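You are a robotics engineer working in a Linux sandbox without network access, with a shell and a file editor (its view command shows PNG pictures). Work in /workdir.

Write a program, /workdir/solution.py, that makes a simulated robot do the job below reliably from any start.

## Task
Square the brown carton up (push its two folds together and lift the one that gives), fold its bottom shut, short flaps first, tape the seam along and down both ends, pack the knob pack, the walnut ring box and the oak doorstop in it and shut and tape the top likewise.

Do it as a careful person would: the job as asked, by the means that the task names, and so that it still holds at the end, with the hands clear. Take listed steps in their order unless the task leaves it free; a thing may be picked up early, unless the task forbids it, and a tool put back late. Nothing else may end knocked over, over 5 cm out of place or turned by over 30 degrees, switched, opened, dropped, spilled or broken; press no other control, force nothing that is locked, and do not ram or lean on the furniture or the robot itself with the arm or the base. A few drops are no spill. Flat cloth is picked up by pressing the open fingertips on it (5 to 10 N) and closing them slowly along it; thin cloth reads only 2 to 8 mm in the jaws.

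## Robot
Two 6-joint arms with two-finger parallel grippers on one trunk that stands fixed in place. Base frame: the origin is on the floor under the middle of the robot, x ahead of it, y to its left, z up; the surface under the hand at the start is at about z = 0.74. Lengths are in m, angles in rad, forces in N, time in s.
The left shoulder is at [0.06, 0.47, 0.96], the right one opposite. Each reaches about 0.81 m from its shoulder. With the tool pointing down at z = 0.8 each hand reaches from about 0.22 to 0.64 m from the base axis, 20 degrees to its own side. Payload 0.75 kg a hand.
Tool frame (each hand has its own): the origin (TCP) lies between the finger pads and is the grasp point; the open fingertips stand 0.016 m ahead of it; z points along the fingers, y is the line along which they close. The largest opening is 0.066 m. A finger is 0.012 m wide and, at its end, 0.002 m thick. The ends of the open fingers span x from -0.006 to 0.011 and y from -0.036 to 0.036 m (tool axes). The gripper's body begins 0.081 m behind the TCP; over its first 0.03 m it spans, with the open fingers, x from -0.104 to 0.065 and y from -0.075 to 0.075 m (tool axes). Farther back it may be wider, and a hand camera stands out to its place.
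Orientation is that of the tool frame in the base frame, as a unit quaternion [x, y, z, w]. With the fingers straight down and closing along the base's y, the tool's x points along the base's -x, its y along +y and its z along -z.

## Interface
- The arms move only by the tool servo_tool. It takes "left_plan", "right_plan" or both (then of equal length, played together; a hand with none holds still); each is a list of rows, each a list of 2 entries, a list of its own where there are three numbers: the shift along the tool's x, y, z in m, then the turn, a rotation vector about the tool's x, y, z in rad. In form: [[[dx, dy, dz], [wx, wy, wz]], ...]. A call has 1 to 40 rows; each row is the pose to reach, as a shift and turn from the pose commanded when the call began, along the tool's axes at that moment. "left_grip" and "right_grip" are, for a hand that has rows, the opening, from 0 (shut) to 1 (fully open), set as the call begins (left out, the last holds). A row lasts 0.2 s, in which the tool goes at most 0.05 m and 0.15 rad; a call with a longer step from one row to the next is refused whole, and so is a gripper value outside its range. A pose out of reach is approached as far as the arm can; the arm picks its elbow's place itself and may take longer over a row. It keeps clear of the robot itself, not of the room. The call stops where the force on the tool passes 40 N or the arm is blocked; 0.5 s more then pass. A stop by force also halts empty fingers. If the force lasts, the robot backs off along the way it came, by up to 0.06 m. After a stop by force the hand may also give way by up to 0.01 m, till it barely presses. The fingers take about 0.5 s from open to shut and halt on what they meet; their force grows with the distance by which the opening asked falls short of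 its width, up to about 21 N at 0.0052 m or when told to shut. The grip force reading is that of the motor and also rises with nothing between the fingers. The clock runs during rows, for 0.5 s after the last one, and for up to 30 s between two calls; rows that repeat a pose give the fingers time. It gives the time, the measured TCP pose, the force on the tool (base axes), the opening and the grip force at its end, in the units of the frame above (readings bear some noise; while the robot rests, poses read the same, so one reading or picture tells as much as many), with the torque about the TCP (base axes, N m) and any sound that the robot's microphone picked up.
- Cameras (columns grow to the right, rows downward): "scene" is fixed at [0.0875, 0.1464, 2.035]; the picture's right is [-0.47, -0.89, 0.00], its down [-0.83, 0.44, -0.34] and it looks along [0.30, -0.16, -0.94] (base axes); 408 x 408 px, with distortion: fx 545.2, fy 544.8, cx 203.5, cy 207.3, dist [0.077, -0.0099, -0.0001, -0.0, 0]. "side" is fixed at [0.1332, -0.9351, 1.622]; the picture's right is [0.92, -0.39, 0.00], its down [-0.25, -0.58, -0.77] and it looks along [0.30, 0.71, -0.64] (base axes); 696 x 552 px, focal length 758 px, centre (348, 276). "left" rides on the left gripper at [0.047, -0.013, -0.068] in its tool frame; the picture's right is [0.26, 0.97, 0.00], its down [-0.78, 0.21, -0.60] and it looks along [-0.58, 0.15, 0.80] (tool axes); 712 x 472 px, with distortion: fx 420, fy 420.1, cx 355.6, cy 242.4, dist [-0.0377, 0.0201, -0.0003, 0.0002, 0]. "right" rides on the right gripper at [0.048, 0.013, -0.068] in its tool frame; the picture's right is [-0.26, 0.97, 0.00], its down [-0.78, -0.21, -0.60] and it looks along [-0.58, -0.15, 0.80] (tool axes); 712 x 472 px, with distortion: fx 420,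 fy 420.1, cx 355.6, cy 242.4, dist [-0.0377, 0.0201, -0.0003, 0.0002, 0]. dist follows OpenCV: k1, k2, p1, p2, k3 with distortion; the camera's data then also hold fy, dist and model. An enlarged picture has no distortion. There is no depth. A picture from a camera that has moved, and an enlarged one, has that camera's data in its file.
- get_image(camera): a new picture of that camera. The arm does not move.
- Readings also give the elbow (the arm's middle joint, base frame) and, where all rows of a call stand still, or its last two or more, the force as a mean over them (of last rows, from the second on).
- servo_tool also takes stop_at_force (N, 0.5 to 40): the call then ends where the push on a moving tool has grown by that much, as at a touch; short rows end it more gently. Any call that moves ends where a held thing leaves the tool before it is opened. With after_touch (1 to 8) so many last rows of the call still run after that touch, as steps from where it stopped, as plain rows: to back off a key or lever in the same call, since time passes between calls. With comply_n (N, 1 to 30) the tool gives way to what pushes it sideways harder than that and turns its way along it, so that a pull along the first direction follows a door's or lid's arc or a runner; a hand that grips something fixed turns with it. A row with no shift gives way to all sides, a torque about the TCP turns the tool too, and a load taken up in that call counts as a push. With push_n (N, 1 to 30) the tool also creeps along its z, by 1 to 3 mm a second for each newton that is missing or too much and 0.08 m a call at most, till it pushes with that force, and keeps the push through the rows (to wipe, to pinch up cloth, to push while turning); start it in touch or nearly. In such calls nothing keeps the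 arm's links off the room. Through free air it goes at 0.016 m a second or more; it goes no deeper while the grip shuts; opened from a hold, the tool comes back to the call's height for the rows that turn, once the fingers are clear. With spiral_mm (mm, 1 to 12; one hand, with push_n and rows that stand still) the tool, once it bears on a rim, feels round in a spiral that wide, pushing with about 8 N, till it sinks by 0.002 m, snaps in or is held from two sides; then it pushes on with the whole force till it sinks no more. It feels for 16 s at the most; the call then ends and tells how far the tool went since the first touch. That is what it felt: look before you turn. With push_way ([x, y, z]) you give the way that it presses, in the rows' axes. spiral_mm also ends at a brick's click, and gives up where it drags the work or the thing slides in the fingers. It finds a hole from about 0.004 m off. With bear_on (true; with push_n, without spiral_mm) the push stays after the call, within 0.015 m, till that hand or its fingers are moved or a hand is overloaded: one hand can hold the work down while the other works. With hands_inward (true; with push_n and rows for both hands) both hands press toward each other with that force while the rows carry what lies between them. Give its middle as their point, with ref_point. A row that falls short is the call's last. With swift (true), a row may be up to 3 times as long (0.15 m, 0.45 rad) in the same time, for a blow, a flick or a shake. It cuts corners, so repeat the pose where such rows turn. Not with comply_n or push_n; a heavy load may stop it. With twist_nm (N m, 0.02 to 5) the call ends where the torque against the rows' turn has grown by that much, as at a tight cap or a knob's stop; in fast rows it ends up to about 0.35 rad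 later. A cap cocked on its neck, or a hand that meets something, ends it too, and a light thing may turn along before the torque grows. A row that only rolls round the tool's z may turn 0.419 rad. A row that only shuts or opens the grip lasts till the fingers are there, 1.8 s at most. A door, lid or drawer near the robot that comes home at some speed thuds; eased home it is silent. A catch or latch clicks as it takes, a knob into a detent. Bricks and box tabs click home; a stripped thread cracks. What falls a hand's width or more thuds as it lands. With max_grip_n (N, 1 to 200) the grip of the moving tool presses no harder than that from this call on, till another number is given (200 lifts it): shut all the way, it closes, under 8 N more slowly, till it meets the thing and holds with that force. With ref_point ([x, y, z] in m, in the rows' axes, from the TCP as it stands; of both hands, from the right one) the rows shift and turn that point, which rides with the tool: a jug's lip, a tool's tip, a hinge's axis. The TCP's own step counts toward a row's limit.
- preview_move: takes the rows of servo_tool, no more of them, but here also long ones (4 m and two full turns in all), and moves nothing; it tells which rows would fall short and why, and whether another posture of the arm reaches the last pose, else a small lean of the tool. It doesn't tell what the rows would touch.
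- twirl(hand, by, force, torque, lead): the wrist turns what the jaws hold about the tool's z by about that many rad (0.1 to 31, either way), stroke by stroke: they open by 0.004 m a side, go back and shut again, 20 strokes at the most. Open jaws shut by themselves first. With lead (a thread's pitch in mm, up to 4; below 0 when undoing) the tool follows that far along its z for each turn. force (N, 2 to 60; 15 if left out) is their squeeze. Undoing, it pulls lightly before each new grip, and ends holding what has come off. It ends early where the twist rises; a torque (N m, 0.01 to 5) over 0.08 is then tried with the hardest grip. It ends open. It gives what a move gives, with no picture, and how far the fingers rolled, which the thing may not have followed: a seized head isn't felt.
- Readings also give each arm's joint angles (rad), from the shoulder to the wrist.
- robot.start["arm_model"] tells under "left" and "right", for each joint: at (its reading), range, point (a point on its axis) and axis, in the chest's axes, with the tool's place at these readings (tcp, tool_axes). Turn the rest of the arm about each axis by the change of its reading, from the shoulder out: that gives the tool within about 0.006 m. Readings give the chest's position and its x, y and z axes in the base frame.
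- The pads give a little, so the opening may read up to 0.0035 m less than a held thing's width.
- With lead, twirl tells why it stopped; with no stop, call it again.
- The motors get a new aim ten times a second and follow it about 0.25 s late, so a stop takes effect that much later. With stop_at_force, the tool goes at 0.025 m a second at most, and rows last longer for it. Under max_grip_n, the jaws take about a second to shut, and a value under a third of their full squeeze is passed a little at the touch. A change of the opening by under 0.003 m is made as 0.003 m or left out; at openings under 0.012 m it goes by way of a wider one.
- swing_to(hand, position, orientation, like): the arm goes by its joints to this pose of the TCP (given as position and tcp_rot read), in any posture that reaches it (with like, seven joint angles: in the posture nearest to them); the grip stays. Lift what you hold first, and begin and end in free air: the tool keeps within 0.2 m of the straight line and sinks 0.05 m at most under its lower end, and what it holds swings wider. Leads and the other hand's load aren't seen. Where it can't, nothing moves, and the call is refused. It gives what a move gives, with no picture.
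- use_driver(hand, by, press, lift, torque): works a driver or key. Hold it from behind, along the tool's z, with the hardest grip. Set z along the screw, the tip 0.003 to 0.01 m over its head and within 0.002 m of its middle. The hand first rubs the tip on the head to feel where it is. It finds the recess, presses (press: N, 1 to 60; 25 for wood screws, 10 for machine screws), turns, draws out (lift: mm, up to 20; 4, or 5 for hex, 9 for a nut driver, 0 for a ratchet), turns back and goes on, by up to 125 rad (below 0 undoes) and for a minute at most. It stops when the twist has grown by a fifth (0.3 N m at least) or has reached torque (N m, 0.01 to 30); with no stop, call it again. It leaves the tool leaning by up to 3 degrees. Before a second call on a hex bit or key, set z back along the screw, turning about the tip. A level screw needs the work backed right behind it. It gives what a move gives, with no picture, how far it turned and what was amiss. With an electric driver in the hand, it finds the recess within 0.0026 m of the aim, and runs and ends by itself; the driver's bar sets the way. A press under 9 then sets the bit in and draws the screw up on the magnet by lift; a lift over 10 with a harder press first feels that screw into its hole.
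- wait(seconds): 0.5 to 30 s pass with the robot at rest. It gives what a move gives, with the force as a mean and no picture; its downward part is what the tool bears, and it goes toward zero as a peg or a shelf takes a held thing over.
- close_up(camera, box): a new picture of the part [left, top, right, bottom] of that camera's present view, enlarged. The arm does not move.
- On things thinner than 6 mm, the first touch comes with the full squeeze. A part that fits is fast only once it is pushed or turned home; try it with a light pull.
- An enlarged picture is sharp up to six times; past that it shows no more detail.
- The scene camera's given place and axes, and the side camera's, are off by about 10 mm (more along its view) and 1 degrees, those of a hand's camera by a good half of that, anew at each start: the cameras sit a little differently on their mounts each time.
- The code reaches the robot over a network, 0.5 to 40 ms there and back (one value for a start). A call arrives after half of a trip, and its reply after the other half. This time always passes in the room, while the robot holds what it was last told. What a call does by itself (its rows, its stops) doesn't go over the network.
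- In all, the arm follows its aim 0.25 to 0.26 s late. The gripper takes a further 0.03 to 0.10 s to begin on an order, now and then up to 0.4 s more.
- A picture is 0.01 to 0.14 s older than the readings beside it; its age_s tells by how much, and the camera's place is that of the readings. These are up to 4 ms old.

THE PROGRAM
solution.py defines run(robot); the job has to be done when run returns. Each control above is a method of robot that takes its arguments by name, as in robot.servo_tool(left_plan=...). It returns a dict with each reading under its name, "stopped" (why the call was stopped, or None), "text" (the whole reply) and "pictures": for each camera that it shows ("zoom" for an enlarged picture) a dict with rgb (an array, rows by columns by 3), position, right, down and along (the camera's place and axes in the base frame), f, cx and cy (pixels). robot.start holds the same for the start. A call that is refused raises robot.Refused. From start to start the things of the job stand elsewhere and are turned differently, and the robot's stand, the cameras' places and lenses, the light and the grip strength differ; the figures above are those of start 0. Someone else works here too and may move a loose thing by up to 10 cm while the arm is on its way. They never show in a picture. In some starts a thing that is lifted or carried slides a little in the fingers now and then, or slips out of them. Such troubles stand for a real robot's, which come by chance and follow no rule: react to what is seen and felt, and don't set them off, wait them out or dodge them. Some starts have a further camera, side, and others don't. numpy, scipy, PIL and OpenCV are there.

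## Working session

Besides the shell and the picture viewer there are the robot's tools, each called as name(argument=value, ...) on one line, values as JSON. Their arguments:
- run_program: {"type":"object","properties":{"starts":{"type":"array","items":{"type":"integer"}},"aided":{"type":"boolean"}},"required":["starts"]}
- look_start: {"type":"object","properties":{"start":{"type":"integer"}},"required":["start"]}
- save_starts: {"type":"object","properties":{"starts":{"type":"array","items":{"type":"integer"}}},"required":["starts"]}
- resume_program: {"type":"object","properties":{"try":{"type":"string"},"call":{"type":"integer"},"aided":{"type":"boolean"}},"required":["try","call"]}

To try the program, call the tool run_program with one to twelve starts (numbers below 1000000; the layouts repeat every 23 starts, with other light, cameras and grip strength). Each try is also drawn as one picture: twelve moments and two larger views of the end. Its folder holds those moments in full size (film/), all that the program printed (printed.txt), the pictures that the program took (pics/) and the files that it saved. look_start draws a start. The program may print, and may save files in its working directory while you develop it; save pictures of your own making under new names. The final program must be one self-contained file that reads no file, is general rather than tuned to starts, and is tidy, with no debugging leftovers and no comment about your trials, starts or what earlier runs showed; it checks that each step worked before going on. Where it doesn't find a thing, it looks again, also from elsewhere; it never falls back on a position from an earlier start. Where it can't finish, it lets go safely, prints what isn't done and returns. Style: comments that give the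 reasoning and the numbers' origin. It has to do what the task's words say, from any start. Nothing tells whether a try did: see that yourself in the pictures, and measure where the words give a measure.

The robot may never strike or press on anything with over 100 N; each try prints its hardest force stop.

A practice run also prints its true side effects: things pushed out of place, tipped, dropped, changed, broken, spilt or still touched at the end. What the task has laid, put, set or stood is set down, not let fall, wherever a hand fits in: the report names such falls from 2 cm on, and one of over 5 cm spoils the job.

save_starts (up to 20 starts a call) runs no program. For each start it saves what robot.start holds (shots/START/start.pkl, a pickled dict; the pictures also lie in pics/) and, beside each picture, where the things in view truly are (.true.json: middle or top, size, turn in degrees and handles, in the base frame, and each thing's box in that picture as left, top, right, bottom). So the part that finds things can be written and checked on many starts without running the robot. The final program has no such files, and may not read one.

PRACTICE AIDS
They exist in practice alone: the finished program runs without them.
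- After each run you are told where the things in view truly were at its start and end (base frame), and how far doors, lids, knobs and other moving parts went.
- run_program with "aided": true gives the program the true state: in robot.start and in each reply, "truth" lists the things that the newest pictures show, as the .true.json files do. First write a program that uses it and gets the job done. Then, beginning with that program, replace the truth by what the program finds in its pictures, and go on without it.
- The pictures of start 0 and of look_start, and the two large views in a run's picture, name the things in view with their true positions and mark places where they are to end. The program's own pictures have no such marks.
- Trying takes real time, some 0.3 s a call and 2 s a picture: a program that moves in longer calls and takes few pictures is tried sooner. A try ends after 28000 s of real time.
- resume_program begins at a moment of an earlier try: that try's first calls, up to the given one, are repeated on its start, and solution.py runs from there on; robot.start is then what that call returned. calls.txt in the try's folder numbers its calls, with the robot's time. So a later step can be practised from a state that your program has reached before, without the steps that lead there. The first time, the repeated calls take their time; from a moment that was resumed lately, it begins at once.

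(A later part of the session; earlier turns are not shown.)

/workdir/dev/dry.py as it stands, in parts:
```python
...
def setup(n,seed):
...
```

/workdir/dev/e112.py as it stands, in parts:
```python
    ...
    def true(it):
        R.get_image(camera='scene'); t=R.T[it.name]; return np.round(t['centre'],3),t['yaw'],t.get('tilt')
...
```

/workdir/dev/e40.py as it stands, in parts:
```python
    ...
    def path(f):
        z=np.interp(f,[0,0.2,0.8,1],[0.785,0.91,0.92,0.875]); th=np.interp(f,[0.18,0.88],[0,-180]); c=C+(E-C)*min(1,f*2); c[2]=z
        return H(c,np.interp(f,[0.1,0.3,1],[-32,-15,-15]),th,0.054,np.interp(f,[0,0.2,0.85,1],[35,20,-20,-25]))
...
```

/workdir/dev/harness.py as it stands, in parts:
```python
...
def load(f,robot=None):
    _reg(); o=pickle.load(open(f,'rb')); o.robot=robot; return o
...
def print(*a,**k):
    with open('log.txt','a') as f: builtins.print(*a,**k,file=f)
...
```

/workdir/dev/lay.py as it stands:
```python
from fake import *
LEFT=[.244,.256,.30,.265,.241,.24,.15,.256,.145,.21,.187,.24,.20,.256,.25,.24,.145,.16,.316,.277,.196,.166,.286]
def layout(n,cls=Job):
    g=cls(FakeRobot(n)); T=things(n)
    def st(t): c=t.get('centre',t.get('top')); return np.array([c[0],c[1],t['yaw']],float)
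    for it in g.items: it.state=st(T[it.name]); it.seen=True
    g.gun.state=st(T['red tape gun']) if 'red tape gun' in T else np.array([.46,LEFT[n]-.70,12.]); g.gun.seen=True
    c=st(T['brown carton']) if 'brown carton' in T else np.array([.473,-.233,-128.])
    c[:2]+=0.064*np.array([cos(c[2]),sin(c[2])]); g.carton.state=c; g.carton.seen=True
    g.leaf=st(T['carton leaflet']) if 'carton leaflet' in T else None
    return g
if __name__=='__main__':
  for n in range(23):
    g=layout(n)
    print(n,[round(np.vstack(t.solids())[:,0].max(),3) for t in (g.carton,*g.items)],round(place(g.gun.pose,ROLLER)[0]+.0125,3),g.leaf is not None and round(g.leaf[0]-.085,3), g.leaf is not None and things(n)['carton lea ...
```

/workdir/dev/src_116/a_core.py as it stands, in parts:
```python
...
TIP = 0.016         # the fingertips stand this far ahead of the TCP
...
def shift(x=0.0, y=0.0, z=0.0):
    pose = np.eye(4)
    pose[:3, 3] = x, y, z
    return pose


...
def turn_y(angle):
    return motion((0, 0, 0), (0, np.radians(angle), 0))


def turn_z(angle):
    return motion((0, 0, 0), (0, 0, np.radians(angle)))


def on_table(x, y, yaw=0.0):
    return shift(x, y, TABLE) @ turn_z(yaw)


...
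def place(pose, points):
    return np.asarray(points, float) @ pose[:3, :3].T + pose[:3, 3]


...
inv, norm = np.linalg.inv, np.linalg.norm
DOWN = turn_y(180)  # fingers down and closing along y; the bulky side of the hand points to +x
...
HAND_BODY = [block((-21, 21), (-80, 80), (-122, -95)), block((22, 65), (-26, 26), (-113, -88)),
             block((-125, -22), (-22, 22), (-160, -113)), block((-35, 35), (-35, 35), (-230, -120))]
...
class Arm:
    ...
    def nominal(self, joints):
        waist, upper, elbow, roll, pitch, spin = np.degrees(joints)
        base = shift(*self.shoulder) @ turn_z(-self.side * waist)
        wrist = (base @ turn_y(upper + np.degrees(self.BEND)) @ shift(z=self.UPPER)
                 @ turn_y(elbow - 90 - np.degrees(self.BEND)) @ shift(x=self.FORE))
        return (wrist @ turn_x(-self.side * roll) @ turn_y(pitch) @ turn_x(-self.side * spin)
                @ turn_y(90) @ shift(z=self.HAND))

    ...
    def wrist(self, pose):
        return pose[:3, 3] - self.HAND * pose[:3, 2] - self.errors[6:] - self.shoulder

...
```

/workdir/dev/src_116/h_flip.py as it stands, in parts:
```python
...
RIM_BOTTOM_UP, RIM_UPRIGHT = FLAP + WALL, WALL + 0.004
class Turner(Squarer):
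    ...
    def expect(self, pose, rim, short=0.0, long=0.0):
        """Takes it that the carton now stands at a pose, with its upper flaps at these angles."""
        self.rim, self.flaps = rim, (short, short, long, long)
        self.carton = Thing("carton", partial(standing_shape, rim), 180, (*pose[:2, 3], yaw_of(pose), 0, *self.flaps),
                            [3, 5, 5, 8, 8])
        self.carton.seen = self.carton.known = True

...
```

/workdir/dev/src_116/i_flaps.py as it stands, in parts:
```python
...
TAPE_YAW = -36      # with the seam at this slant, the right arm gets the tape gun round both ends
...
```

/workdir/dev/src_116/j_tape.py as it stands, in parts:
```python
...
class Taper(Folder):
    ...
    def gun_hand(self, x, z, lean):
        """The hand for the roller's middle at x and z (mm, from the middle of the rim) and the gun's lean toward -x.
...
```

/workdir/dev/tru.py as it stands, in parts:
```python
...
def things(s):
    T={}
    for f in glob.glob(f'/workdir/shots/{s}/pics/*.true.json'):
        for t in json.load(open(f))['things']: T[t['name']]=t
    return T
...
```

View /workdir/dev/m_top.png

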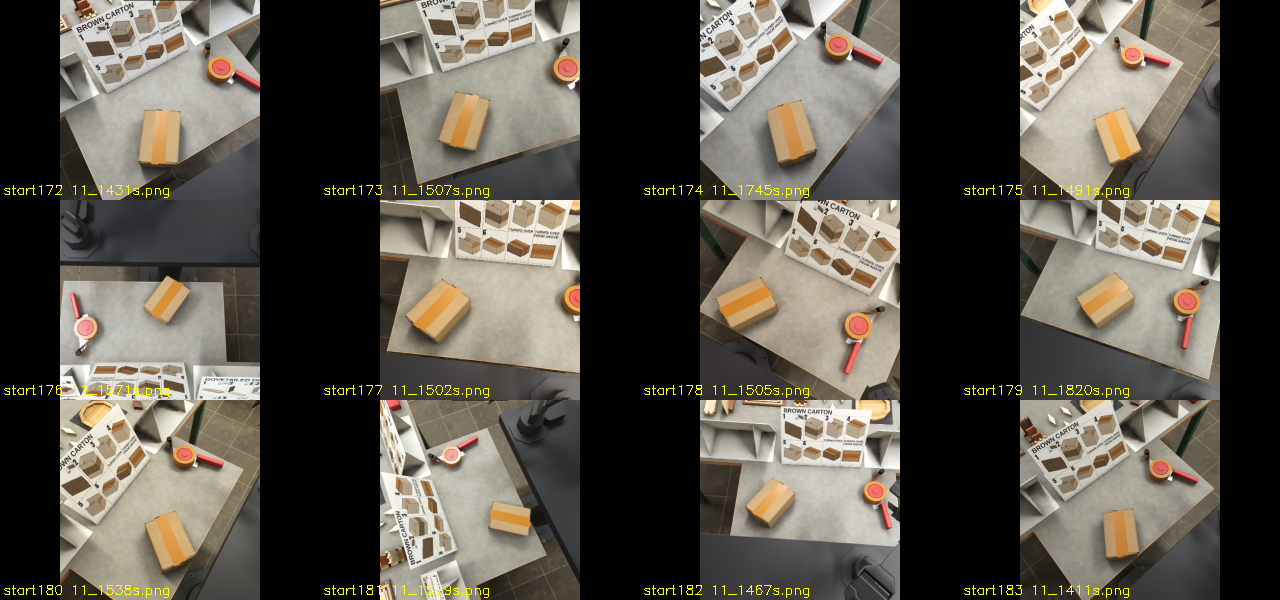

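View /workdir/dev/m.png

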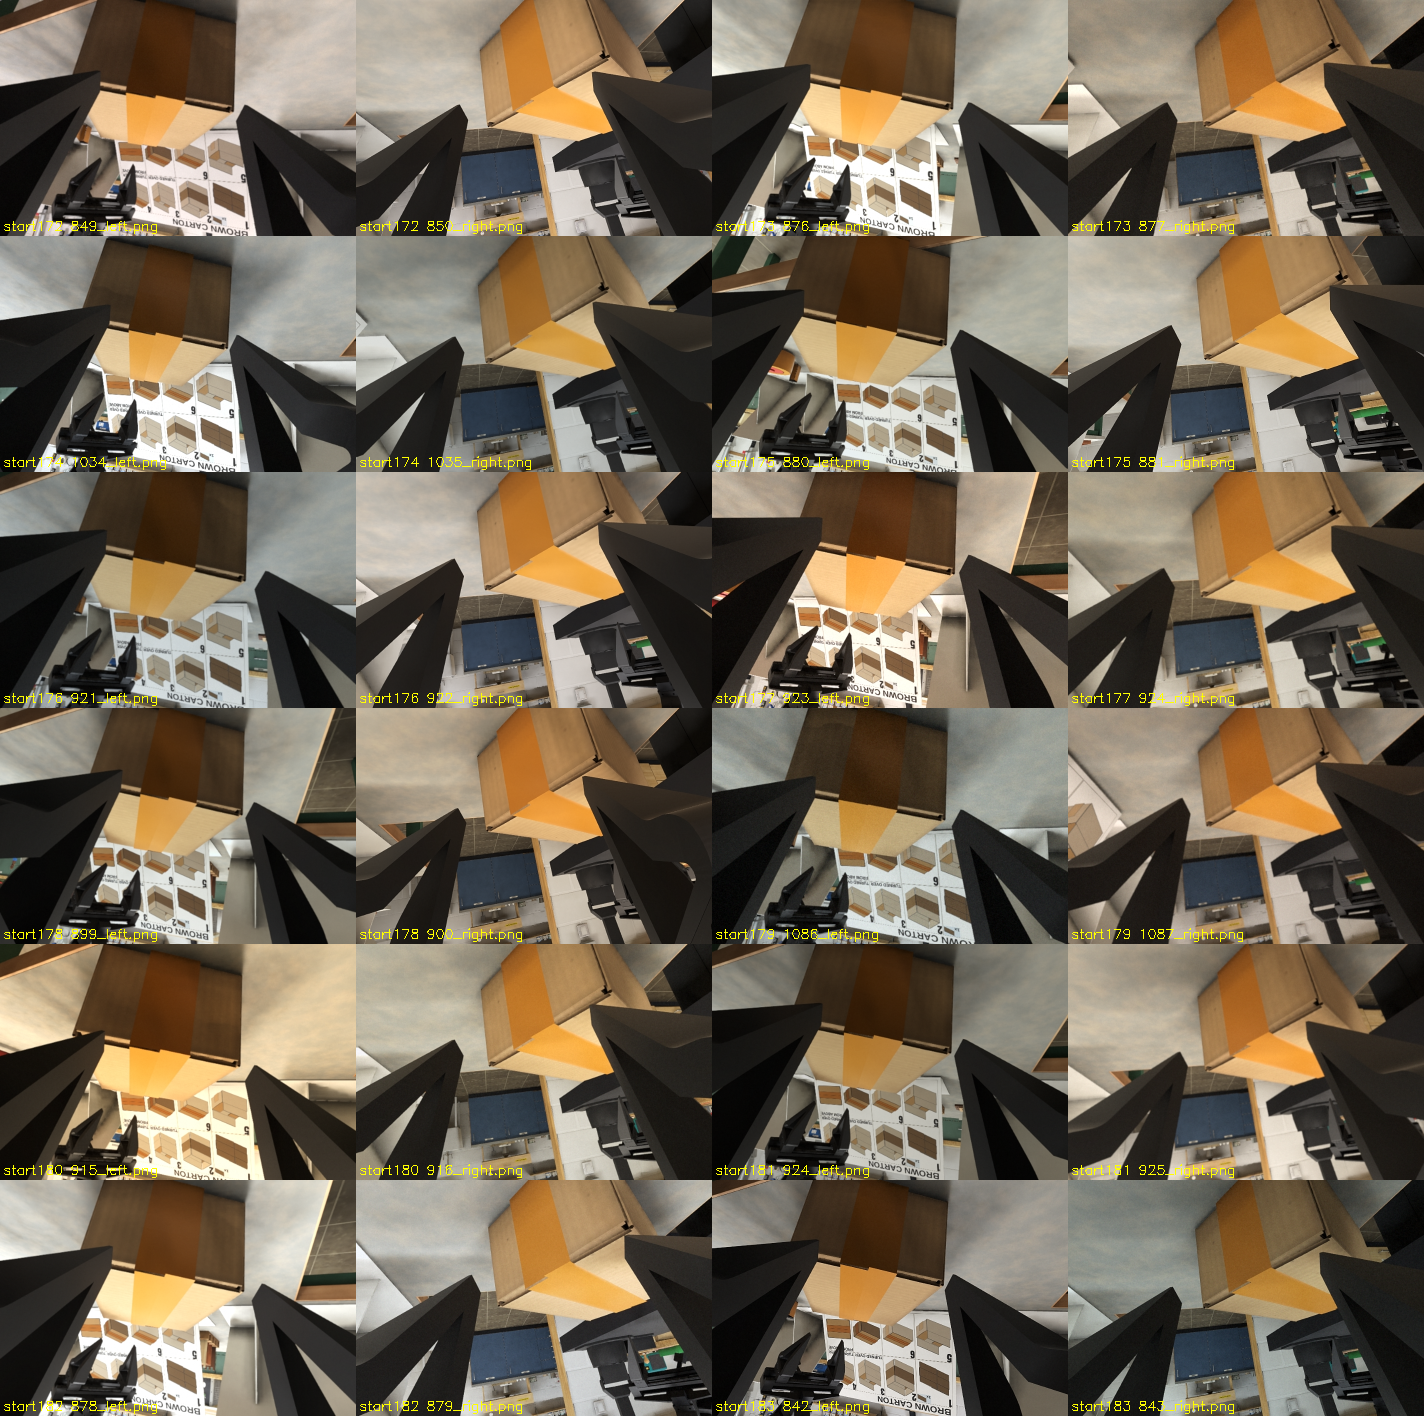

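```bash
cd /workdir; grep -n "wait\|swing_to" runs/116_start179/calls.txt | tr '\n' ';'; echo; ls runs/116_start179/pics | grep png | tr '\n' ' ' | cut -c1-6000; cat dev/mm.py
```

```text
18:18 47.4 s swing_to;46:46 145.9 s swing_to;69:69 195.0 s swing_to;90:90 230.8 s swing_to;239:239 439.6 s swing_to;276:276 513.7 s swing_to;312:312 594.6 s wait;389:389 717.4 s wait;393:393 728.6 s swing_to;394:394 729.4 s swing_to;480:480 858.5 s wait;483:483 867.2 s swing_to;484:484 868.0 s swing_to;695:695 1234.2 s swing_to;697:697 1240.6 s swing_to;714:714 1281.5 s swing_to;734:734 1310.4 s swing_to;861:861 1524.9 s wait;
000_left.png 000_right.png 000_scene.png 000_side.png 002_scene.png 005_left.png 008_zoom.png 010_zoom.png 013_zoom.png 016_zoom.png 018_zoom.png 021_zoom.png 027_zoom.png 032_zoom.png 036_zoom.png 040_zoom.png 044_right.png 047_zoom.png 051_zoom.png 055_zoom.png 058_zoom.png 061_zoom.png 066_zoom.png 069_zoom.png 071_zoom.png 074_zoom.png 076_zoom.png 077_zoom.png 078_zoom.png 079_zoom.png 080_zoom.png 081_zoom.png 082_zoom.png 083_zoom.png 084_zoom.png 085_zoom.png 086_scene.png 1009_right.png 1010_zoom.png 1011_zoom.png 1020_right.png 1021_zoom.png 1022_zoom.png 1025_right.png 1026_zoom.png 1051_right.png 1052_zoom.png 1053_zoom.png 1073_right.png 1074_zoom.png 1081_zoom.png 1082_zoom.png 1083_zoom.png 1086_left.png 1087_right.png 108_zoom.png 109_zoom.png 110_zoom.png 111_zoom.png 130_zoom.png 131_zoom.png 132_zoom.png 133_zoom.png 134_zoom.png 135_zoom.png 136_zoom.png 137_zoom.png 138_zoom.png 139_zoom.png 140_zoom.png 141_zoom.png 144_right.png 147_right.png 155_right.png 158_right.png 166_zoom.png 167_zoom.png 168_zoom.png 169_zoom.png 172_left.png 174_zoom.png 175_zoom.png 176_zoom.png 178_left.png 181_left.png 186_left.png 188_left.png 197_zoom.png 198_zoom.png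 199_zoom.png 201_zoom.png 217_zoom.png 218_zoom.png 219_zoom.png 220_zoom.png 221_zoom.png 222_zoom.png 223_zoom.png 226_zoom.png 237_zoom.png 238_zoom.png 239_zoom.png 240_zoom.png 241_zoom.png 242_zoom.png 245_left.png 251_left.png 257_left.png 259_left.png 269_zoom.png 270_zoom.png 271_zoom.png 275_zoom.png 279_zoom.png 298_zoom.png 299_zoom.png 300_zoom.png 301_zoom.png 303_zoom.png 311_zoom.png 315_zoom.png 326_zoom.png 327_zoom.png 329_zoom.png 355_zoom.png 356_zoom.png 357_zoom.png 358_zoom.png 359_zoom.png 360_zoom.png 361_zoom.png 363_zoom.png 376_zoom.png 378_zoom.png 406_zoom.png 411_zoom.png 414_right.png 421_right.png 438_zoom.png 439_zoom.png 440_zoom.png 441_zoom.png 442_zoom.png 443_zoom.png 444_zoom.png 445_zoom.png 446_zoom.png 449_right.png 451_zoom.png 453_zoom.png 488_zoom.png 495_zoom.png 497_right.png 500_right.png 520_right.png 521_zoom.png 540_right.png 541_zoom.png 549_zoom.png 550_zoom.png 551_zoom.png 552_zoom.png 553_zoom.png 554_zoom.png 558_zoom.png 568_zoom.png 570_zoom.png 607_zoom.png 615_zoom.png 618_right.png 623_right.png 641_right.png 642_zoom.png 651_right.png 652_zoom.png 653_zoom.png 659_right.png 660_zoom.png 661_zoom.png 664_right.png 665_zoom.png 691_right.png 692_zoom.png 693_zoom.png 714_right.png 715_zoom.png 721_zoom.png 722_zoom.png 723_zoom.png 726_left.png 727_right.png 729_zoom.png 730_zoom.png 731_zoom.png 732_zoom.png 736_zoom.png 743_zoom.png 744_zoom.png 745_zoom.png 746_zoom.png 752_zoom.png 761_zoom.png 762_zoom.png 763_zoom.png 764_zoom.png 765_zoom.png 770_zoom.png 780_zoom.png 781_zoom.png 782_zoom.png 783_zoom.png 784_zoom.png 785_zoom.png 786_zoom.png 790_left.png 793_left.png 798_left.png 800_zoom.png 801_left.png 818_zoom.png 819_zoom.png 820_zoom.png 821_zoom.png 822_zoom.png 824_left.png 826_left.png 831_left.png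 833_zoom.png 834_left.png 852_zoom.png 853_zoom.png 854_zoom.png 856_right.png 859_right.png 864_right.png 867_zoom.png 868_right.png 881_zoom.png 883_zoom.png 892_zoom.png 895_zoom.png 921_zoom.png 922_zoom.png 924_zoom.png 935_zoom.png 937_zoom.png 965_zoom.png 971_zoom.png 974_right.png 980_right.png 998_right.png 999_zoom.png 
import sys,glob,cv2,numpy as np
# mm.py cols width globs...   (globs relative to runs/)
cols,w=int(sys.argv[1]),int(sys.argv[2]); fs=[f for p in sys.argv[3:] for f in sorted(glob.glob('/workdir/runs/'+p))]
ims=[cv2.imread(f) for f in fs]; h=max(int(w*i.shape[0]/i.shape[1]) for i in ims); out=[]
for f,i in zip(fs,ims):
    r=cv2.resize(i,(w,int(w*i.shape[0]/i.shape[1])),interpolation=cv2.INTER_AREA); c=np.zeros((h,w,3),np.uint8); c[:len(r)]=r
    cv2.putText(c,f.split('/')[3][4:]+' '+f.split('/')[-1][:12],(3,h-6),0,0.45,(0,255,255),1); out.append(c)
out+=[out[0]*0]*(-len(out)%cols)
cv2.imwrite('/workdir/dev/m.png',np.vstack([np.hstack(out[i:i+cols]) for i in range(0,len(out),cols)])); print(len(fs))
```

View /workdir/runs/116_start179/film.png

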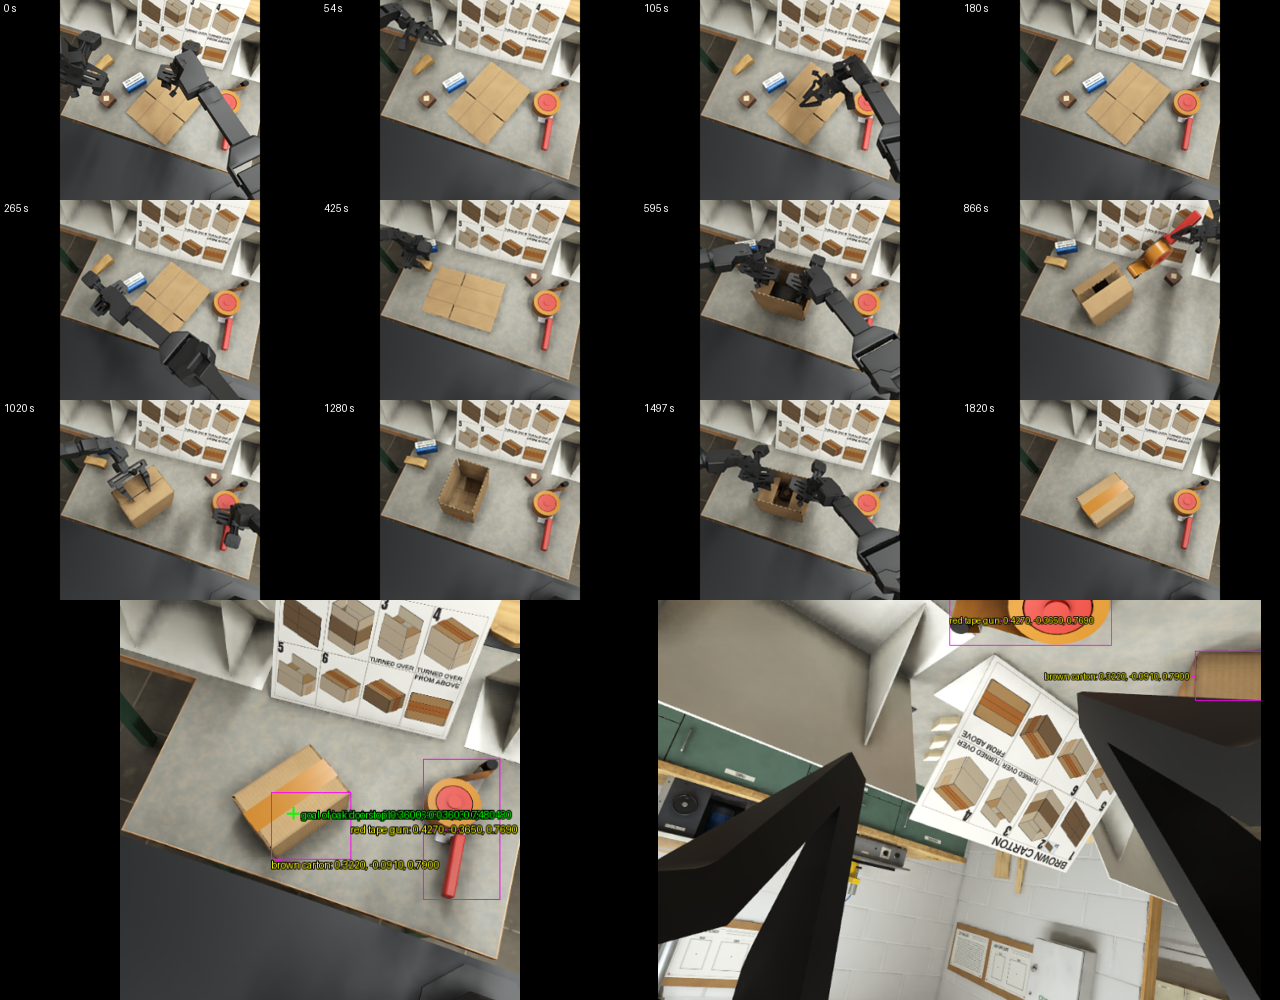

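```bash
cd /workdir; sed -n '376,396p;455,500p' runs/116_start179/calls.txt | tr '\n' ';'; python3 dev/mm.py 4 330 116_start179/pics/4{06,11,14,21,38,46,49,88,95,97}_*.png 116_start179/pics/5{00,20}_*.png; cat dev/harness.py | sed -n 60,100p
```

```text
376 697.2 s servo_tool;377 698.1 s servo_tool;378 698.2 s get_image;379 700.0 s servo_tool;380 701.0 s servo_tool;381 701.9 s servo_tool;382 702.8 s servo_tool;383 703.8 s servo_tool;384 708.1 s servo_tool;385 711.1 s servo_tool;386 712.0 s servo_tool;387 713.6 s servo_tool;388 715.8 s servo_tool;389 717.4 s wait;390 720.5 s servo_tool;391 723.1 s servo_tool;392 727.9 s servo_tool;393 728.6 s swing_to;394 729.4 s swing_to;395 729.5 s close_up;396 729.6 s close_up;455 810.5 s get_image;456 812.3 s servo_tool;457 813.3 s servo_tool;458 814.2 s servo_tool;459 815.2 s servo_tool;460 819.5 s servo_tool;461 822.5 s servo_tool;462 823.4 s servo_tool;463 825.0 s servo_tool;464 828.5 s servo_tool;465 830.1 s servo_tool;466 832.6 s servo_tool;467 834.4 s servo_tool;468 836.1 s servo_tool;469 838.3 s servo_tool;470 840.0 s servo_tool;471 843.0 s servo_tool;472 845.6 s servo_tool;473 848.1 s servo_tool;474 848.1 s get_image;475 848.2 s close_up;476 852.6 s servo_tool;477 853.6 s servo_tool;478 856.0 s servo_tool;479 857.0 s servo_tool;480 858.5 s wait;481 861.7 s servo_tool;482 866.5 s servo_tool;483 867.2 s swing_to;484 868.0 s swing_to;485 875.6 s servo_tool;486 878.4 s servo_tool;487 880.3 s servo_tool;488 882.9 s servo_tool;489 885.2 s servo_tool;490 887.2 s servo_tool;491 889.3 s servo_tool;492 891.1 s servo_tool;493 891.1 s get_image;494 891.2 s close_up;495 896.4 s servo_tool;496 897.4 s servo_tool;497 901.5 s servo_tool;498 902.5 s servo_tool;499 904.9 s servo_tool;500 906.8 s servo_tool;12
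def begin(robot,res=None):
    R=Spy(robot,res[1] if res else 0); R.aided='truth' in robot.start
    R.g=load(f'/workdir/runs/{res[0]}/at_{res[1]}.pkl',R) if res else Job(R)
    return R.g
def mark(g,tag):
    print('==',tag,g.robot.n); dump(g,f'at_{g.robot.n}.pkl')
SHOT=[0]
def shot(g,tag,point=None,size=0.4,side=True,hand=None):
    """debug pictures: scene zoom and side zoom about a point"""
    R=g.robot; point=np.array(point if point is not None else (*g.carton.state[:2],0.84)); ims=[]
    ims.append(g.zoom(point,size).rgb)
    if side and 'side' in R.start['pictures']:
        v=View(R.start['pictures']['side'],np.eye(4)); h=min(size/2/v.pixel_size(point),270); u,w=np.clip(v.project(point),h,v.size-h)
        ims.append(R.close_up(camera='side',box=[int(u-h),int(w-h),int(u+h),int(w+h)])['pictures']['zoom']['rgb'])
    if hand: ims.append(R.get_image(camera=hand)['pictures'][hand]['rgb'])
    for i,im in enumerate(ims):
        im=np.uint8(np.clip(im,0,255)).copy(); cv2.putText(im,f'{R.n} {tag}',(4,26),0,0.9,(255,0,0),2); cv2.imwrite(f'shot_{R.n:03d}_{i}.jpg',im[...,::-1])
def guarded(f):
    def run(robot):
        try: f(robot)
        except Exception:
            t=traceback.format_exc().splitlines(); print('\n'.join([l.strip()[20:] for l in t if l.strip().startswith('File')][-5:]+t[-1:]))
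        robot.close_up(camera='scene',box=[0,0,20,20])
    return run
TRACE=[False]
_play2=Mover.play
def _tplay(s,postures,**k):
    try: _play2(s,postures,**k)
    finally:
        if TRACE[0]:
            L=s.robot.last
            print(s.robot.n,*[f"{h.name[0]} {(h.pose[:3,3]*1e3).round().astype(int)} c{((h.command-h.reading)[:3,3]*1e3).round().astype(int)} F{np.round(L[h.name+'_wrist_force']).astype(int)}".replace('  ',' ').replace('[ ','[') for h in postures])
Mover.play=_tplay
_dbg0=Job.debug
def _dbg2(s,*a):
    if isinstance(a[0],str) and a[0]=='tape':
        print(s.robot.n,'tape %.2f'%a[1],np.round(np.array(a[2])*1e3))
        for i,v in enumerate(a[3]): cv2.imwrite(f'tape_{s.robot.n:04d}_{i}.jpg',np.uint8(np.clip(v.rgb,0,255))[...,::-1])
    elif VERB[0] or (isinstance(a[0],str) and a[0] in KEY): _dbg0(s,*a)
VERB=[True]; KEY=set()
Job.debug=_dbg2
```

View /workdir/dev/m.png

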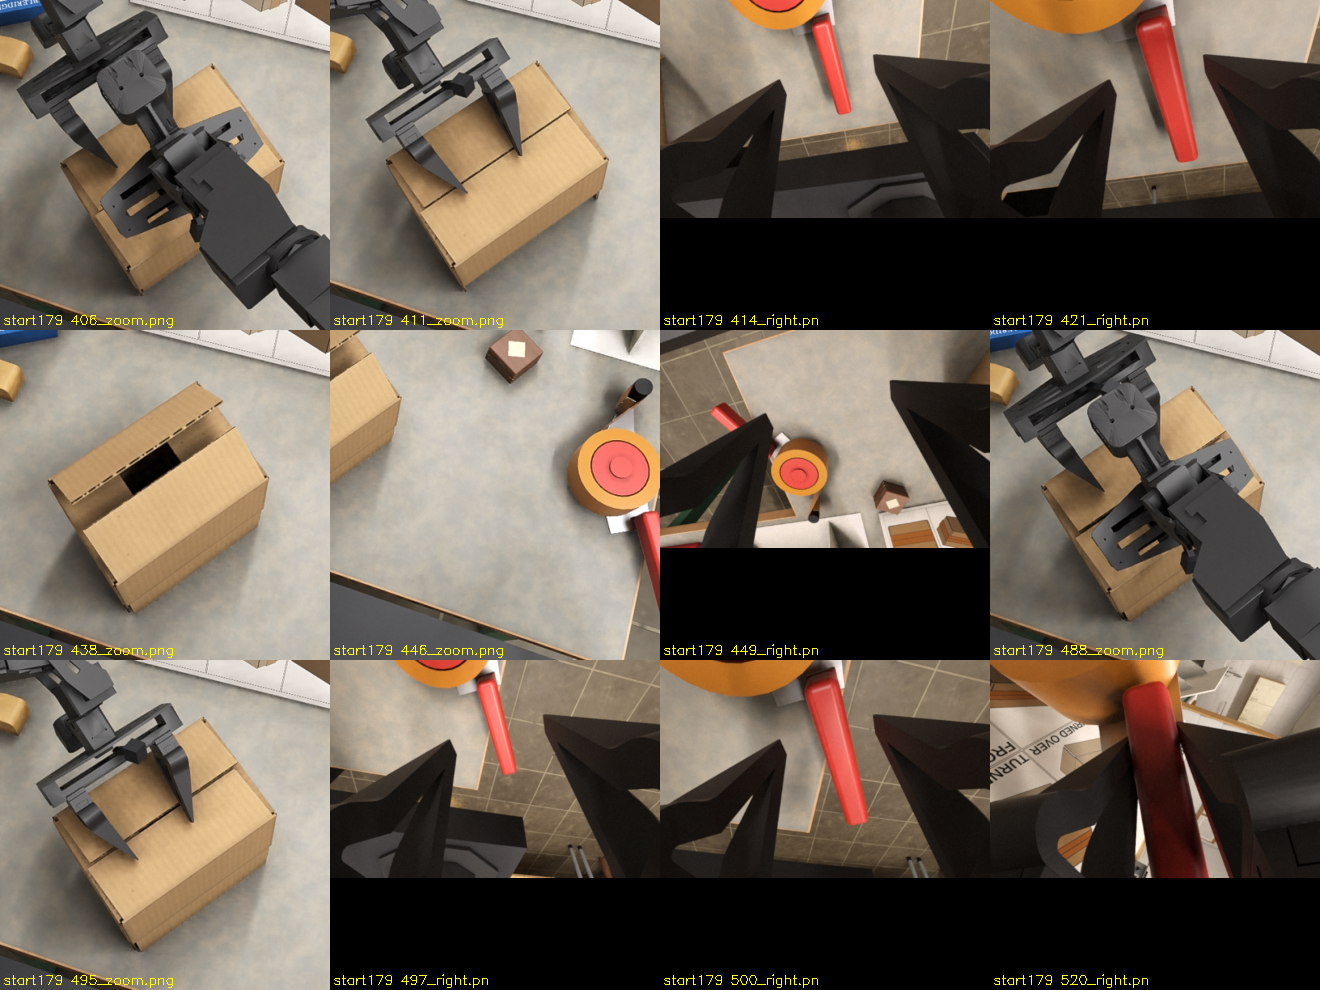

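```bash
cd /workdir; cat > solution.py <<'E'
import cv2, numpy as np
def run(robot):
    s=robot.start
    print({k:v for k,v in s.items() if k.startswith('right') or k=='stopped'})
    robot.get_image(camera='scene'); robot.get_image(camera='right')
    try: robot.get_image(camera='side')
    except Exception as e: print(e)
    robot.close_up(camera='scene',box=[130,30,330,230])
E
```

```text
(no output)
```

resume_program(try="116_start179", call=478)

```text
start 179: the program ran to its end; ended at 856 s after 4 calls; force stops 0; side effects: parcel front bottom is still touched; parcel gun is still touched; star leaflet is still touched; parcel back bottom is still touched; picture: runs/117_start179/film.png
truly, at the start (base frame, m): knob pack middle [0.433, 0.049, 0.756], turned 142.0 degrees; brown carton inside top [0.326, -0.136, 0.808], turned -21.0 degrees; walnut ring box middle [0.32, 0.132, 0.759], turned 68.0 degrees; oak doorstop middle [0.469, 0.224, 0.757], turned -31.0 degrees; brown carton back bottom flap middle [0.433, -0.22, 0.75], turned to 0.0 degrees (shut 90.0, open 0.0); brown carton back wall middle [0.462, -0.145, 0.75], turned to 178.0 degrees (shut 90.0, open 0.0); brown carton front bottom flap middle [0.312, -0.173, 0.742], turned to 0.0 degrees (shut 90.0, open 0.0); brown carton left bottom flap middle [0.285, -0.158, 0.748], turned to 0.0 degrees (shut 90.0, open 0.0); brown carton left wall middle [0.313, -0.086, 0.748], turned to 2.0 degrees (shut 90.0, open 0.0); brown carton right bottom flap middle [0.462, -0.228, 0.744], turned to -0.0 degrees (shut 90.0, open 0.0); brown carton right wall middle [0.491, -0.156, 0.744], turned to 2.0 degrees (shut 90.0, open 0.0); brown carton back top flap middle [0.492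, -0.069, 0.75], turned to 0.0 degrees (shut 90.0, open 0.0); brown carton front top flap middle [0.371, -0.021, 0.742], turned to 0.0 degrees (shut 90.0, open 0.0); brown carton left top flap middle [0.342, -0.014, 0.748], turned to 0.0 degrees (shut 90.0, open 0.0); brown carton right top flap middle [0.519, -0.083, 0.744], turned to -0.0 degrees (shut 90.0, open 0.0); red tape gun middle [0.423, -0.367, 0.769], turned 3.0 degrees
truly, at the end (base frame, m): brown carton middle [0.318, -0.096, 0.854], turned -35.0 degrees; knob pack middle [0.561, 0.239, 0.756], turned 121.0 degrees; brown carton inside top [0.356, -0.041, 0.896], turned -35.0 degrees; walnut ring box middle [0.565, -0.275, 0.759], turned 57.0 degrees; oak doorstop middle [0.475, 0.259, 0.757], turned -92.0 degrees; brown carton front bottom flap middle [0.337, -0.069, 0.902], turned to 90.4 degrees (shut 90.0, open 0.0); brown carton back bottom flap middle [0.38, -0.016, 0.905], turned to 85.7 degrees (shut 90.0, open 0.0); brown carton left bottom flap middle [0.305, -0.007, 0.898], turned to 90.2 degrees (shut 90.0, open 0.0); brown carton right bottom flap middle [0.411, -0.078, 0.898], turned to 90.3 degrees (shut 90.0, open 0.0); red tape gun middle [0.586, -0.196, 0.94], turned 141.0 degrees; brown carton back wall middle [0.399, 0.011, 0.854], turned to 92.5 degrees (shut 90.0, open 0.0); brown carton left wall middle [0.279, 0.013, 0.854], turned to 87.5 degrees (shut 90.0, open 0.0); brown carton right wall middle [0.438, -0.098, 0.854], turned to 87.5 degrees (shut 90.0, open 0.0); brown carton front top flap middle [0.318, -0.096, 0.773], turned to 0.4 degrees (shut 90.0, open 0.0); brown carton left top flap middle [0.279, 0.013, 0.776], turned to 1.0 degrees (shut 90.0, open 0.0);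 brown carton back top flap middle [0.398, 0.01, 0.773], turned to 1.6 degrees (shut 90.0, open 0.0)
truly, parts that move: brown carton back bottom flap turns from 90 (shut) to 0 (open) degrees: 0 at the start, -1.9 to 90.4 on the way, 85.7 at the end; brown carton back wall turns from 90 (shut) to 0 (open) degrees: 178 at the start, 45 to 178 on the way, 92.5 at the end; brown carton front bottom flap turns from 90 (shut) to 0 (open) degrees: 0 at the start, -0.9 to 90.4 on the way, 90.4 at the end; brown carton left bottom flap turns from 90 (shut) to 0 (open) degrees: 0 at the start, -10.1 to 147.6 on the way, 90.2 at the end; brown carton left wall turns from 90 (shut) to 0 (open) degrees: 2 at the start, 2 to 135 on the way, 87.5 at the end; brown carton right bottom flap turns from 90 (shut) to 0 (open) degrees: -0 at the start, -13.5 to 147.5 on the way, 90.3 at the end; brown carton right wall turns from 90 (shut) to 0 (open) degrees: 2 at the start, 2 to 135 on the way, 87.5 at the end; brown carton back top flap turns from 90 (shut) to 0 (open) degrees: 0 at the start, -2.4 to 3.9 on the way, 1.6 at the end
{'stopped': None, 'right_position': [0.6119, -0.2248, 0.9877], 'right_tcp_rot': [-0.235, 0.784, 0.564, 0.11], 'right_wrist_force': [11.7, 0.8, 8.7], 'right_torque': [0.3, -0.06, -0.1], 'right_grip_width': 0.0216, 'right_grasp_force': 30.3, 'right_joint angles': [0.101, 0.927, 0.0, 0.768, 1.227, 1.527, -0.6], 'right_elbow': [0.334, -0.4422, 1.0919], "right joints allow a turn about the tool's z of": [3.665, -2.443]}
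```

```bash
cd /workdir; cp dev/solution_116.py solution.py; d=$(ls -dt runs/* | head -1); echo $d; ls $d/pics | tail -12
```

```text
runs/117_start179
527_scene.json
527_scene.png
528_right.json
528_right.png
529_side.json
529_side.png
530_zoom.json
530_zoom.png
```

```bash
cd /workdir; python3 dev/mm.py 2 640 '117_start179/pics/5{27,28,29,30}_*.png' 117_start179/pics/527_scene.png 117_start179/pics/528_right.png 117_start179/pics/529_side.png 117_start179/pics/530_zoom.png; cmp solution.py dev/solution_116.py; cd dev; OMP_NUM_THREADS=1 python3 - <<'E'
from dry import *
for n in range(23):
    T=things(n); g=setup(n,0)
    print(n,round(g.right.far,3),[(k[:6],v['centre'][:2],v['yaw'],v['size']) for k,v in T.items() if 'leaflet' in k][:2])
E
```

```text
4
0 0.659 [('carton', [0.754, -0.148], -90.0, [0.42, 0.193, 0.265])]
1 0.65 []
2 0.615 []
3 0.654 []
4 0.625 [('carton', [0.751, -0.161], -92.0, [0.42, 0.193, 0.265])]
5 0.637 [('carton', [0.735, -0.159], -93.0, [0.42, 0.193, 0.265])]
6 0.615 [('carton', [0.706, -0.254], -90.0, [0.42, 0.193, 0.265])]
7 0.615 []
8 0.615 [('carton', [0.704, -0.263], -89.0, [0.42, 0.193, 0.265]), ('drawer', [0.711, 0.2], 90.0, [0.42, 0.193, 0.265])]
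9 0.645 []
10 0.651 [('carton', [0.742, -0.212], -90.0, [0.42, 0.193, 0.265])]
11 0.653 []
12 0.615 []
13 0.615 [('carton', [0.719, -0.155], -90.0, [0.42, 0.193, 0.265])]
14 0.662 [('carton', [0.819, -0.155], -90.0, [0.42, 0.193, 0.265])]
15 0.642 []
16 0.615 []
17 0.656 [('carton', [0.75, -0.249], -89.0, [0.42, 0.193, 0.265])]
18 0.615 [('carton', [0.71, -0.093], -87.0, [0.42, 0.193, 0.265])]
19 0.646 []
20 0.683 []
21 0.615 []
22 0.636 []
```

View /workdir/dev/m.png

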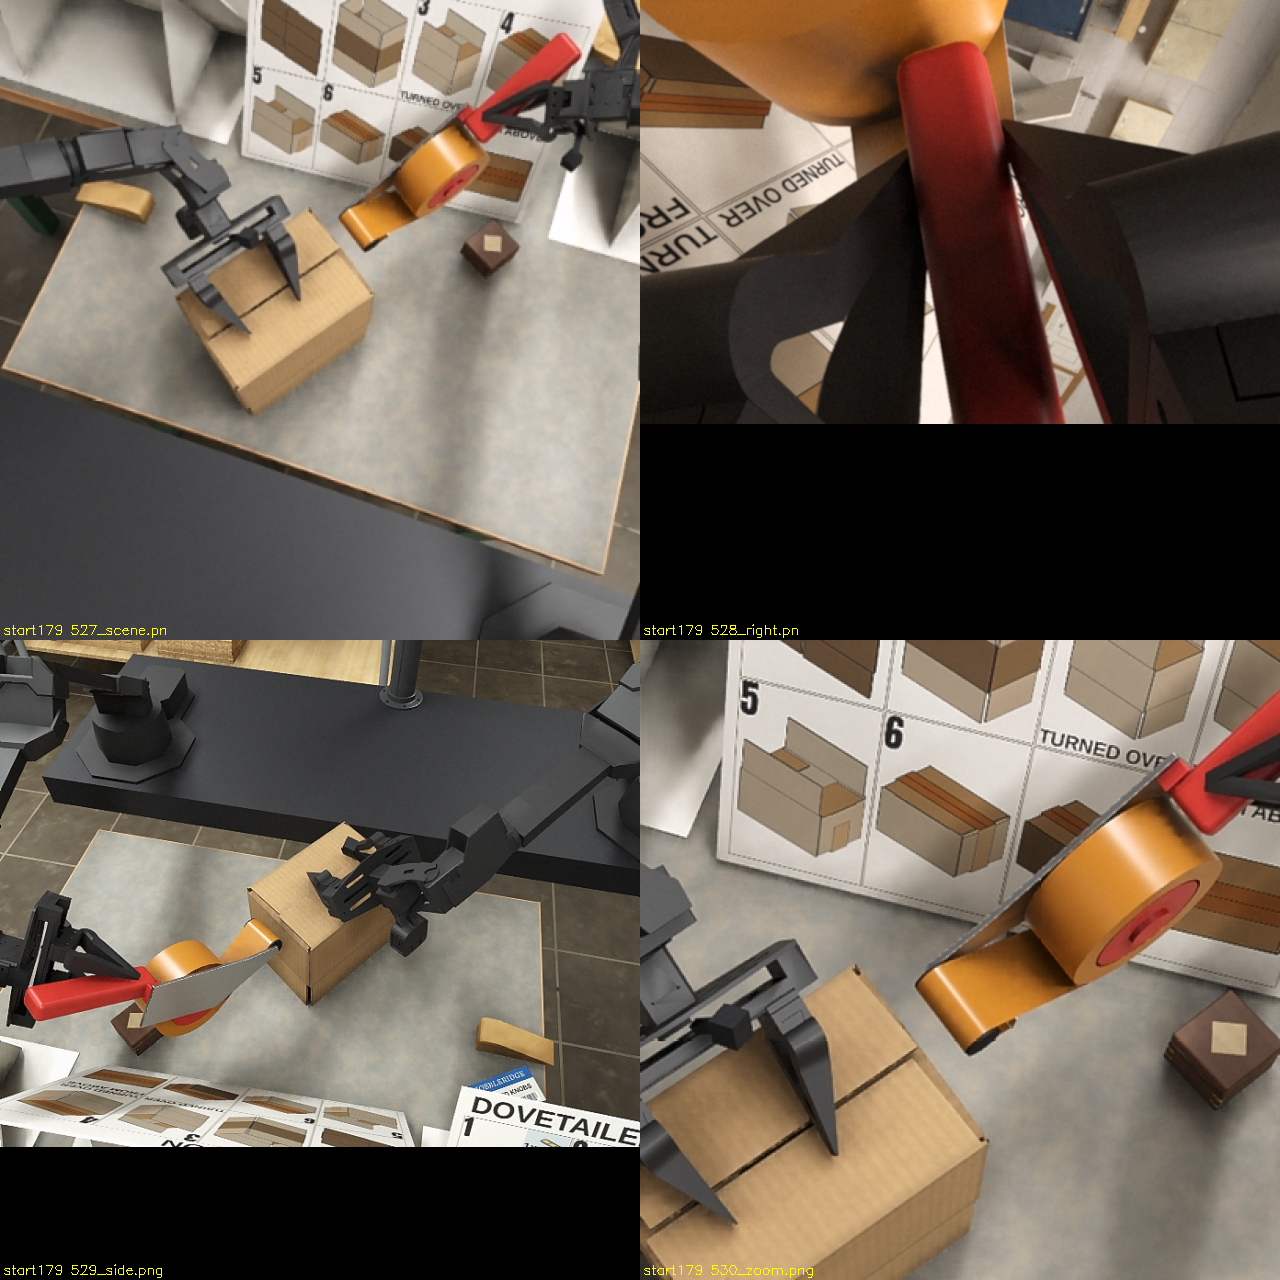

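```bash
cd /workdir/dev; cat > lf.py <<'E'
from dry import *
np.set_printoptions(precision=3,suppress=True,linewidth=200)
g=setup(18,0); arm=g.right; arm.errors[:]=0
P=arm.nominal(np.array([0.101,0.927,0.768,1.227,1.527,-0.6]))
def rep(P):
    return ' | '.join(str(place(P,b)[np.argmax(place(P,b)[:,0])]) for b in HAND_BODY), round(min(place(P,b)[:,2].min() for b in HAND_BODY),3)
print('seen',P[:3,3],P[:3,2],*rep(P))
print({k:(v['centre'],v['yaw']) for k,v in things(18).items() if 'leaf' in k})
for rim in (RIM_BOTTOM_UP,RIM_UPRIGHT):
  g.expect(on_table(.356,-.041,TAPE_YAW),rim,short=90)
  for sw in (-8,0,8,16,24):
    g.held=shift(-0.053, -0.018, 0.032) @ turn_y(-36-sw) @ turn_z(180) @ DOWN @ shift(z=TIP)
    P=g.gun_hand(120,-37,-60); print(rim,36+sw,P[:3,3],P[:3,2],round(norm(arm.wrist(P)),3),*rep(P))
E
OMP_NUM_THREADS=1 python3 lf.py; python3 - <<'E'
import json,glob
for n in range(23):
    s=set()
    for f in glob.glob(f'/workdir/shots/{n}/pics/*.true.json'):
        T=json.load(open(f)); T=T if isinstance(T,list) else T.get('things',T)
        for t in T:
            if 'leaflet' in t['name']: s.add((t['name'][:6],*t.get('centre',t.get('top'))[:2],t['yaw']))
    print(n,sorted(s))
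E
```

```text
seen [ 0.611 -0.21   0.981] [-0.093  0.936 -0.34 ] [ 0.68  -0.339  0.965] | [ 0.615 -0.328  0.989] | [ 0.745 -0.335  1.072] | [ 0.68  -0.426  1.046] 0.938
{'carton leaflet': ([0.71, -0.093, 0.873], -87.0)}
0.162 28 [ 0.603 -0.207  0.931] [ 0.19   0.953 -0.235] 0.506 [ 0.636 -0.322  0.893] | [ 0.577 -0.297  0.919] | [ 0.702 -0.33   0.993] | [ 0.626 -0.334  0.944] 0.874
0.162 36 [ 0.601 -0.207  0.93 ] [ 0.064  0.954 -0.294] 0.532 [ 0.647 -0.32   0.897] | [ 0.586 -0.3    0.924] | [ 0.717 -0.313  0.994] | [ 0.64  -0.329  0.949] 0.88
0.162 44 [ 0.599 -0.207  0.929] [-0.064  0.936 -0.347] 0.558 [ 0.658 -0.341  0.909] | [ 0.597 -0.325  0.938] | [ 0.732 -0.339  1.01 ] | [ 0.66  -0.426  0.991] 0.885
0.162 52 [ 0.597 -0.208  0.928] [-0.19   0.899 -0.394] 0.585 [ 0.671 -0.334  0.913] | [ 0.609 -0.324  0.943] | [ 0.748 -0.318  1.01 ] | [ 0.686 -0.413  0.999] 0.89
0.162 60 [ 0.58  -0.198  0.964] [-0.219  0.777 -0.591] 0.592 [ 0.668 -0.314  0.985] | [ 0.602 -0.307  1.005] | [ 0.728 -0.27   1.085] | [ 0.678 -0.373  1.087] 0.955
0.1 28 [ 0.603 -0.207  0.869] [ 0.19   0.953 -0.235] 0.507 [ 0.636 -0.322  0.831] | [ 0.577 -0.297  0.857] | [ 0.702 -0.33   0.931] | [ 0.626 -0.334  0.882] 0.812
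0.1 36 [ 0.601 -0.207  0.868] [ 0.064  0.954 -0.294] 0.531 [ 0.647 -0.32   0.835] | [ 0.586 -0.3    0.862] | [ 0.717 -0.313  0.932] | [ 0.64  -0.329  0.887] 0.818
0.1 44 [ 0.599 -0.207  0.867] [-0.064  0.936 -0.347] 0.557 [ 0.658 -0.341  0.847] | [ 0.597 -0.325  0.876] | [ 0.732 -0.339  0.948] | [ 0.66  -0.426  0.929] 0.823
0.1 52 [ 0.597 -0.208  0.866] [-0.19   0.899 -0.394] 0.582 [ 0.671 -0.334  0.851] | [ 0.609 -0.324  0.881] | [ 0.748 -0.318  0.948] | [ 0.686 -0.413  0.937] 0.828
0.1 60 [ 0.587 -0.203  0.889] [-0.258  0.806 -0.533] 0.592 [ 0.676 -0.32   0.897] | [ 0.611 -0.313  0.922] | [ 0.743 -0.281  0.995] | [ 0.693 -0.384  0.995] 0.87
0 [('carton', 0.754, -0.148, -90.0)]
1 []
2 []
3 []
4 [('carton', 0.751, -0.161, -92.0)]
5 [('carton', 0.735, -0.159, -93.0)]
6 [('carton', 0.706, -0.254, -90.0)]
7 []
8 [('carton', 0.704, -0.263, -89.0), ('drawer', 0.711, 0.2, 90.0)]
9 []
10 [('carton', 0.742, -0.212, -90.0)]
11 []
12 []
13 [('carton', 0.719, -0.155, -90.0)]
14 [('carton', 0.819, -0.155, -90.0)]
15 []
16 []
17 [('carton', 0.75, -0.249, -89.0)]
18 [('carton', 0.71, -0.093, -87.0)]
19 []
20 []
21 []
22 []
```

```bash
cd /workdir/dev; cat > hg.py <<'E'
import glob,json,os,numpy as np
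from lib import *
R0=np.array([[-0.26,0.97,0],[-0.78,-0.21,-0.60],[-0.58,-0.15,0.80]])
out=[]
for d in sorted(glob.glob('/workdir/runs/11[3-6]_start*')):
    fs=sorted(glob.glob(d+'/pics/*_right.json'),key=lambda f:int(os.path.basename(f).split('_')[0])); seq=[]
    for f in fs:
        j=json.load(open(f)); C=np.array([j['right'],j['down'],j['along']]); T=C.T@R0; z=T[:,2]; seq.append((int(os.path.basename(f).split('_')[0]),z,T,np.array(j['position'])))
    res=[]
    for a,b in zip(seq,seq[1:]):
        if a[1][1]>0.8 and b[1][1]>0.7 and a[3][0]>.5 and a[3][2]-b[3][2]>0.02 and b[0]-a[0]<16:
            res.append(int(round(np.degrees(np.arcsin(a[1][0])-np.arcsin(b[1][0]))/.92)))
    print(d.split('_')[-1][5:],res,end='; '); out+=res
print(); print(np.sort(out))
E
python3 hg.py
```

```text
112 [0, 0]; 113 [6, 9]; 114 [-1, -3]; 115 [3, 4]; 116 [-1, -1]; 117 [1, 1, 0]; 118 [1, -1]; 119 [-1, 8]; 120 [4, -2]; 121 [0, 1]; 122 [3, 4]; 123 [5, 9]; 124 [-1, -2]; 125 [1, 3]; 126 [-1, 0]; 127 [-1, 0]; 128 [5, 1]; 129 [3, 2]; 130 [0]; 131 [-2, -1]; 132 [4, 4]; 133 [1, 1]; 134 [-3, -2]; 135 [3, 8]; 137 [7, 6]; 139 [-3, -2]; 142 [-2, -2]; 144 [-1, -1]; 146 [3, 8]; 147 [7, 6, 6]; 148 [13, 5, 4]; 149 [0, -2]; 150 [2, 1]; 152 [12]; 153 [-1, -1]; 158 [4, 11]; 172 [-2, -2]; 173 [-1, -1]; 174 [3, 4, 4]; 175 [-1, -1]; 176 [-2, 0]; 177 [-1, 0]; 178 [-2, 1]; 179 [1, 0]; 180 [0, 4]; 181 [-1, 3]; 182 [3, 3]; 183 [1, 1]; 
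[-3 -3 -3 -2 -2 -2 -2 -2 -2 -2 -2 -2 -2 -2 -2 -1 -1 -1 -1 -1 -1 -1 -1 -1
 -1 -1 -1 -1 -1 -1 -1 -1 -1 -1  0  0  0  0  0  0  0  0  0  0  0  0  1  1
  1  1  1  1  1  1  1  1  1  1  1  2  2  3  3  3  3  3  3  3  3  3  3  4
  4  4  4  4  4  4  4  4  4  5  5  5  6  6  6  6  7  7  8  8  8  9  9 11
 12 13]
```

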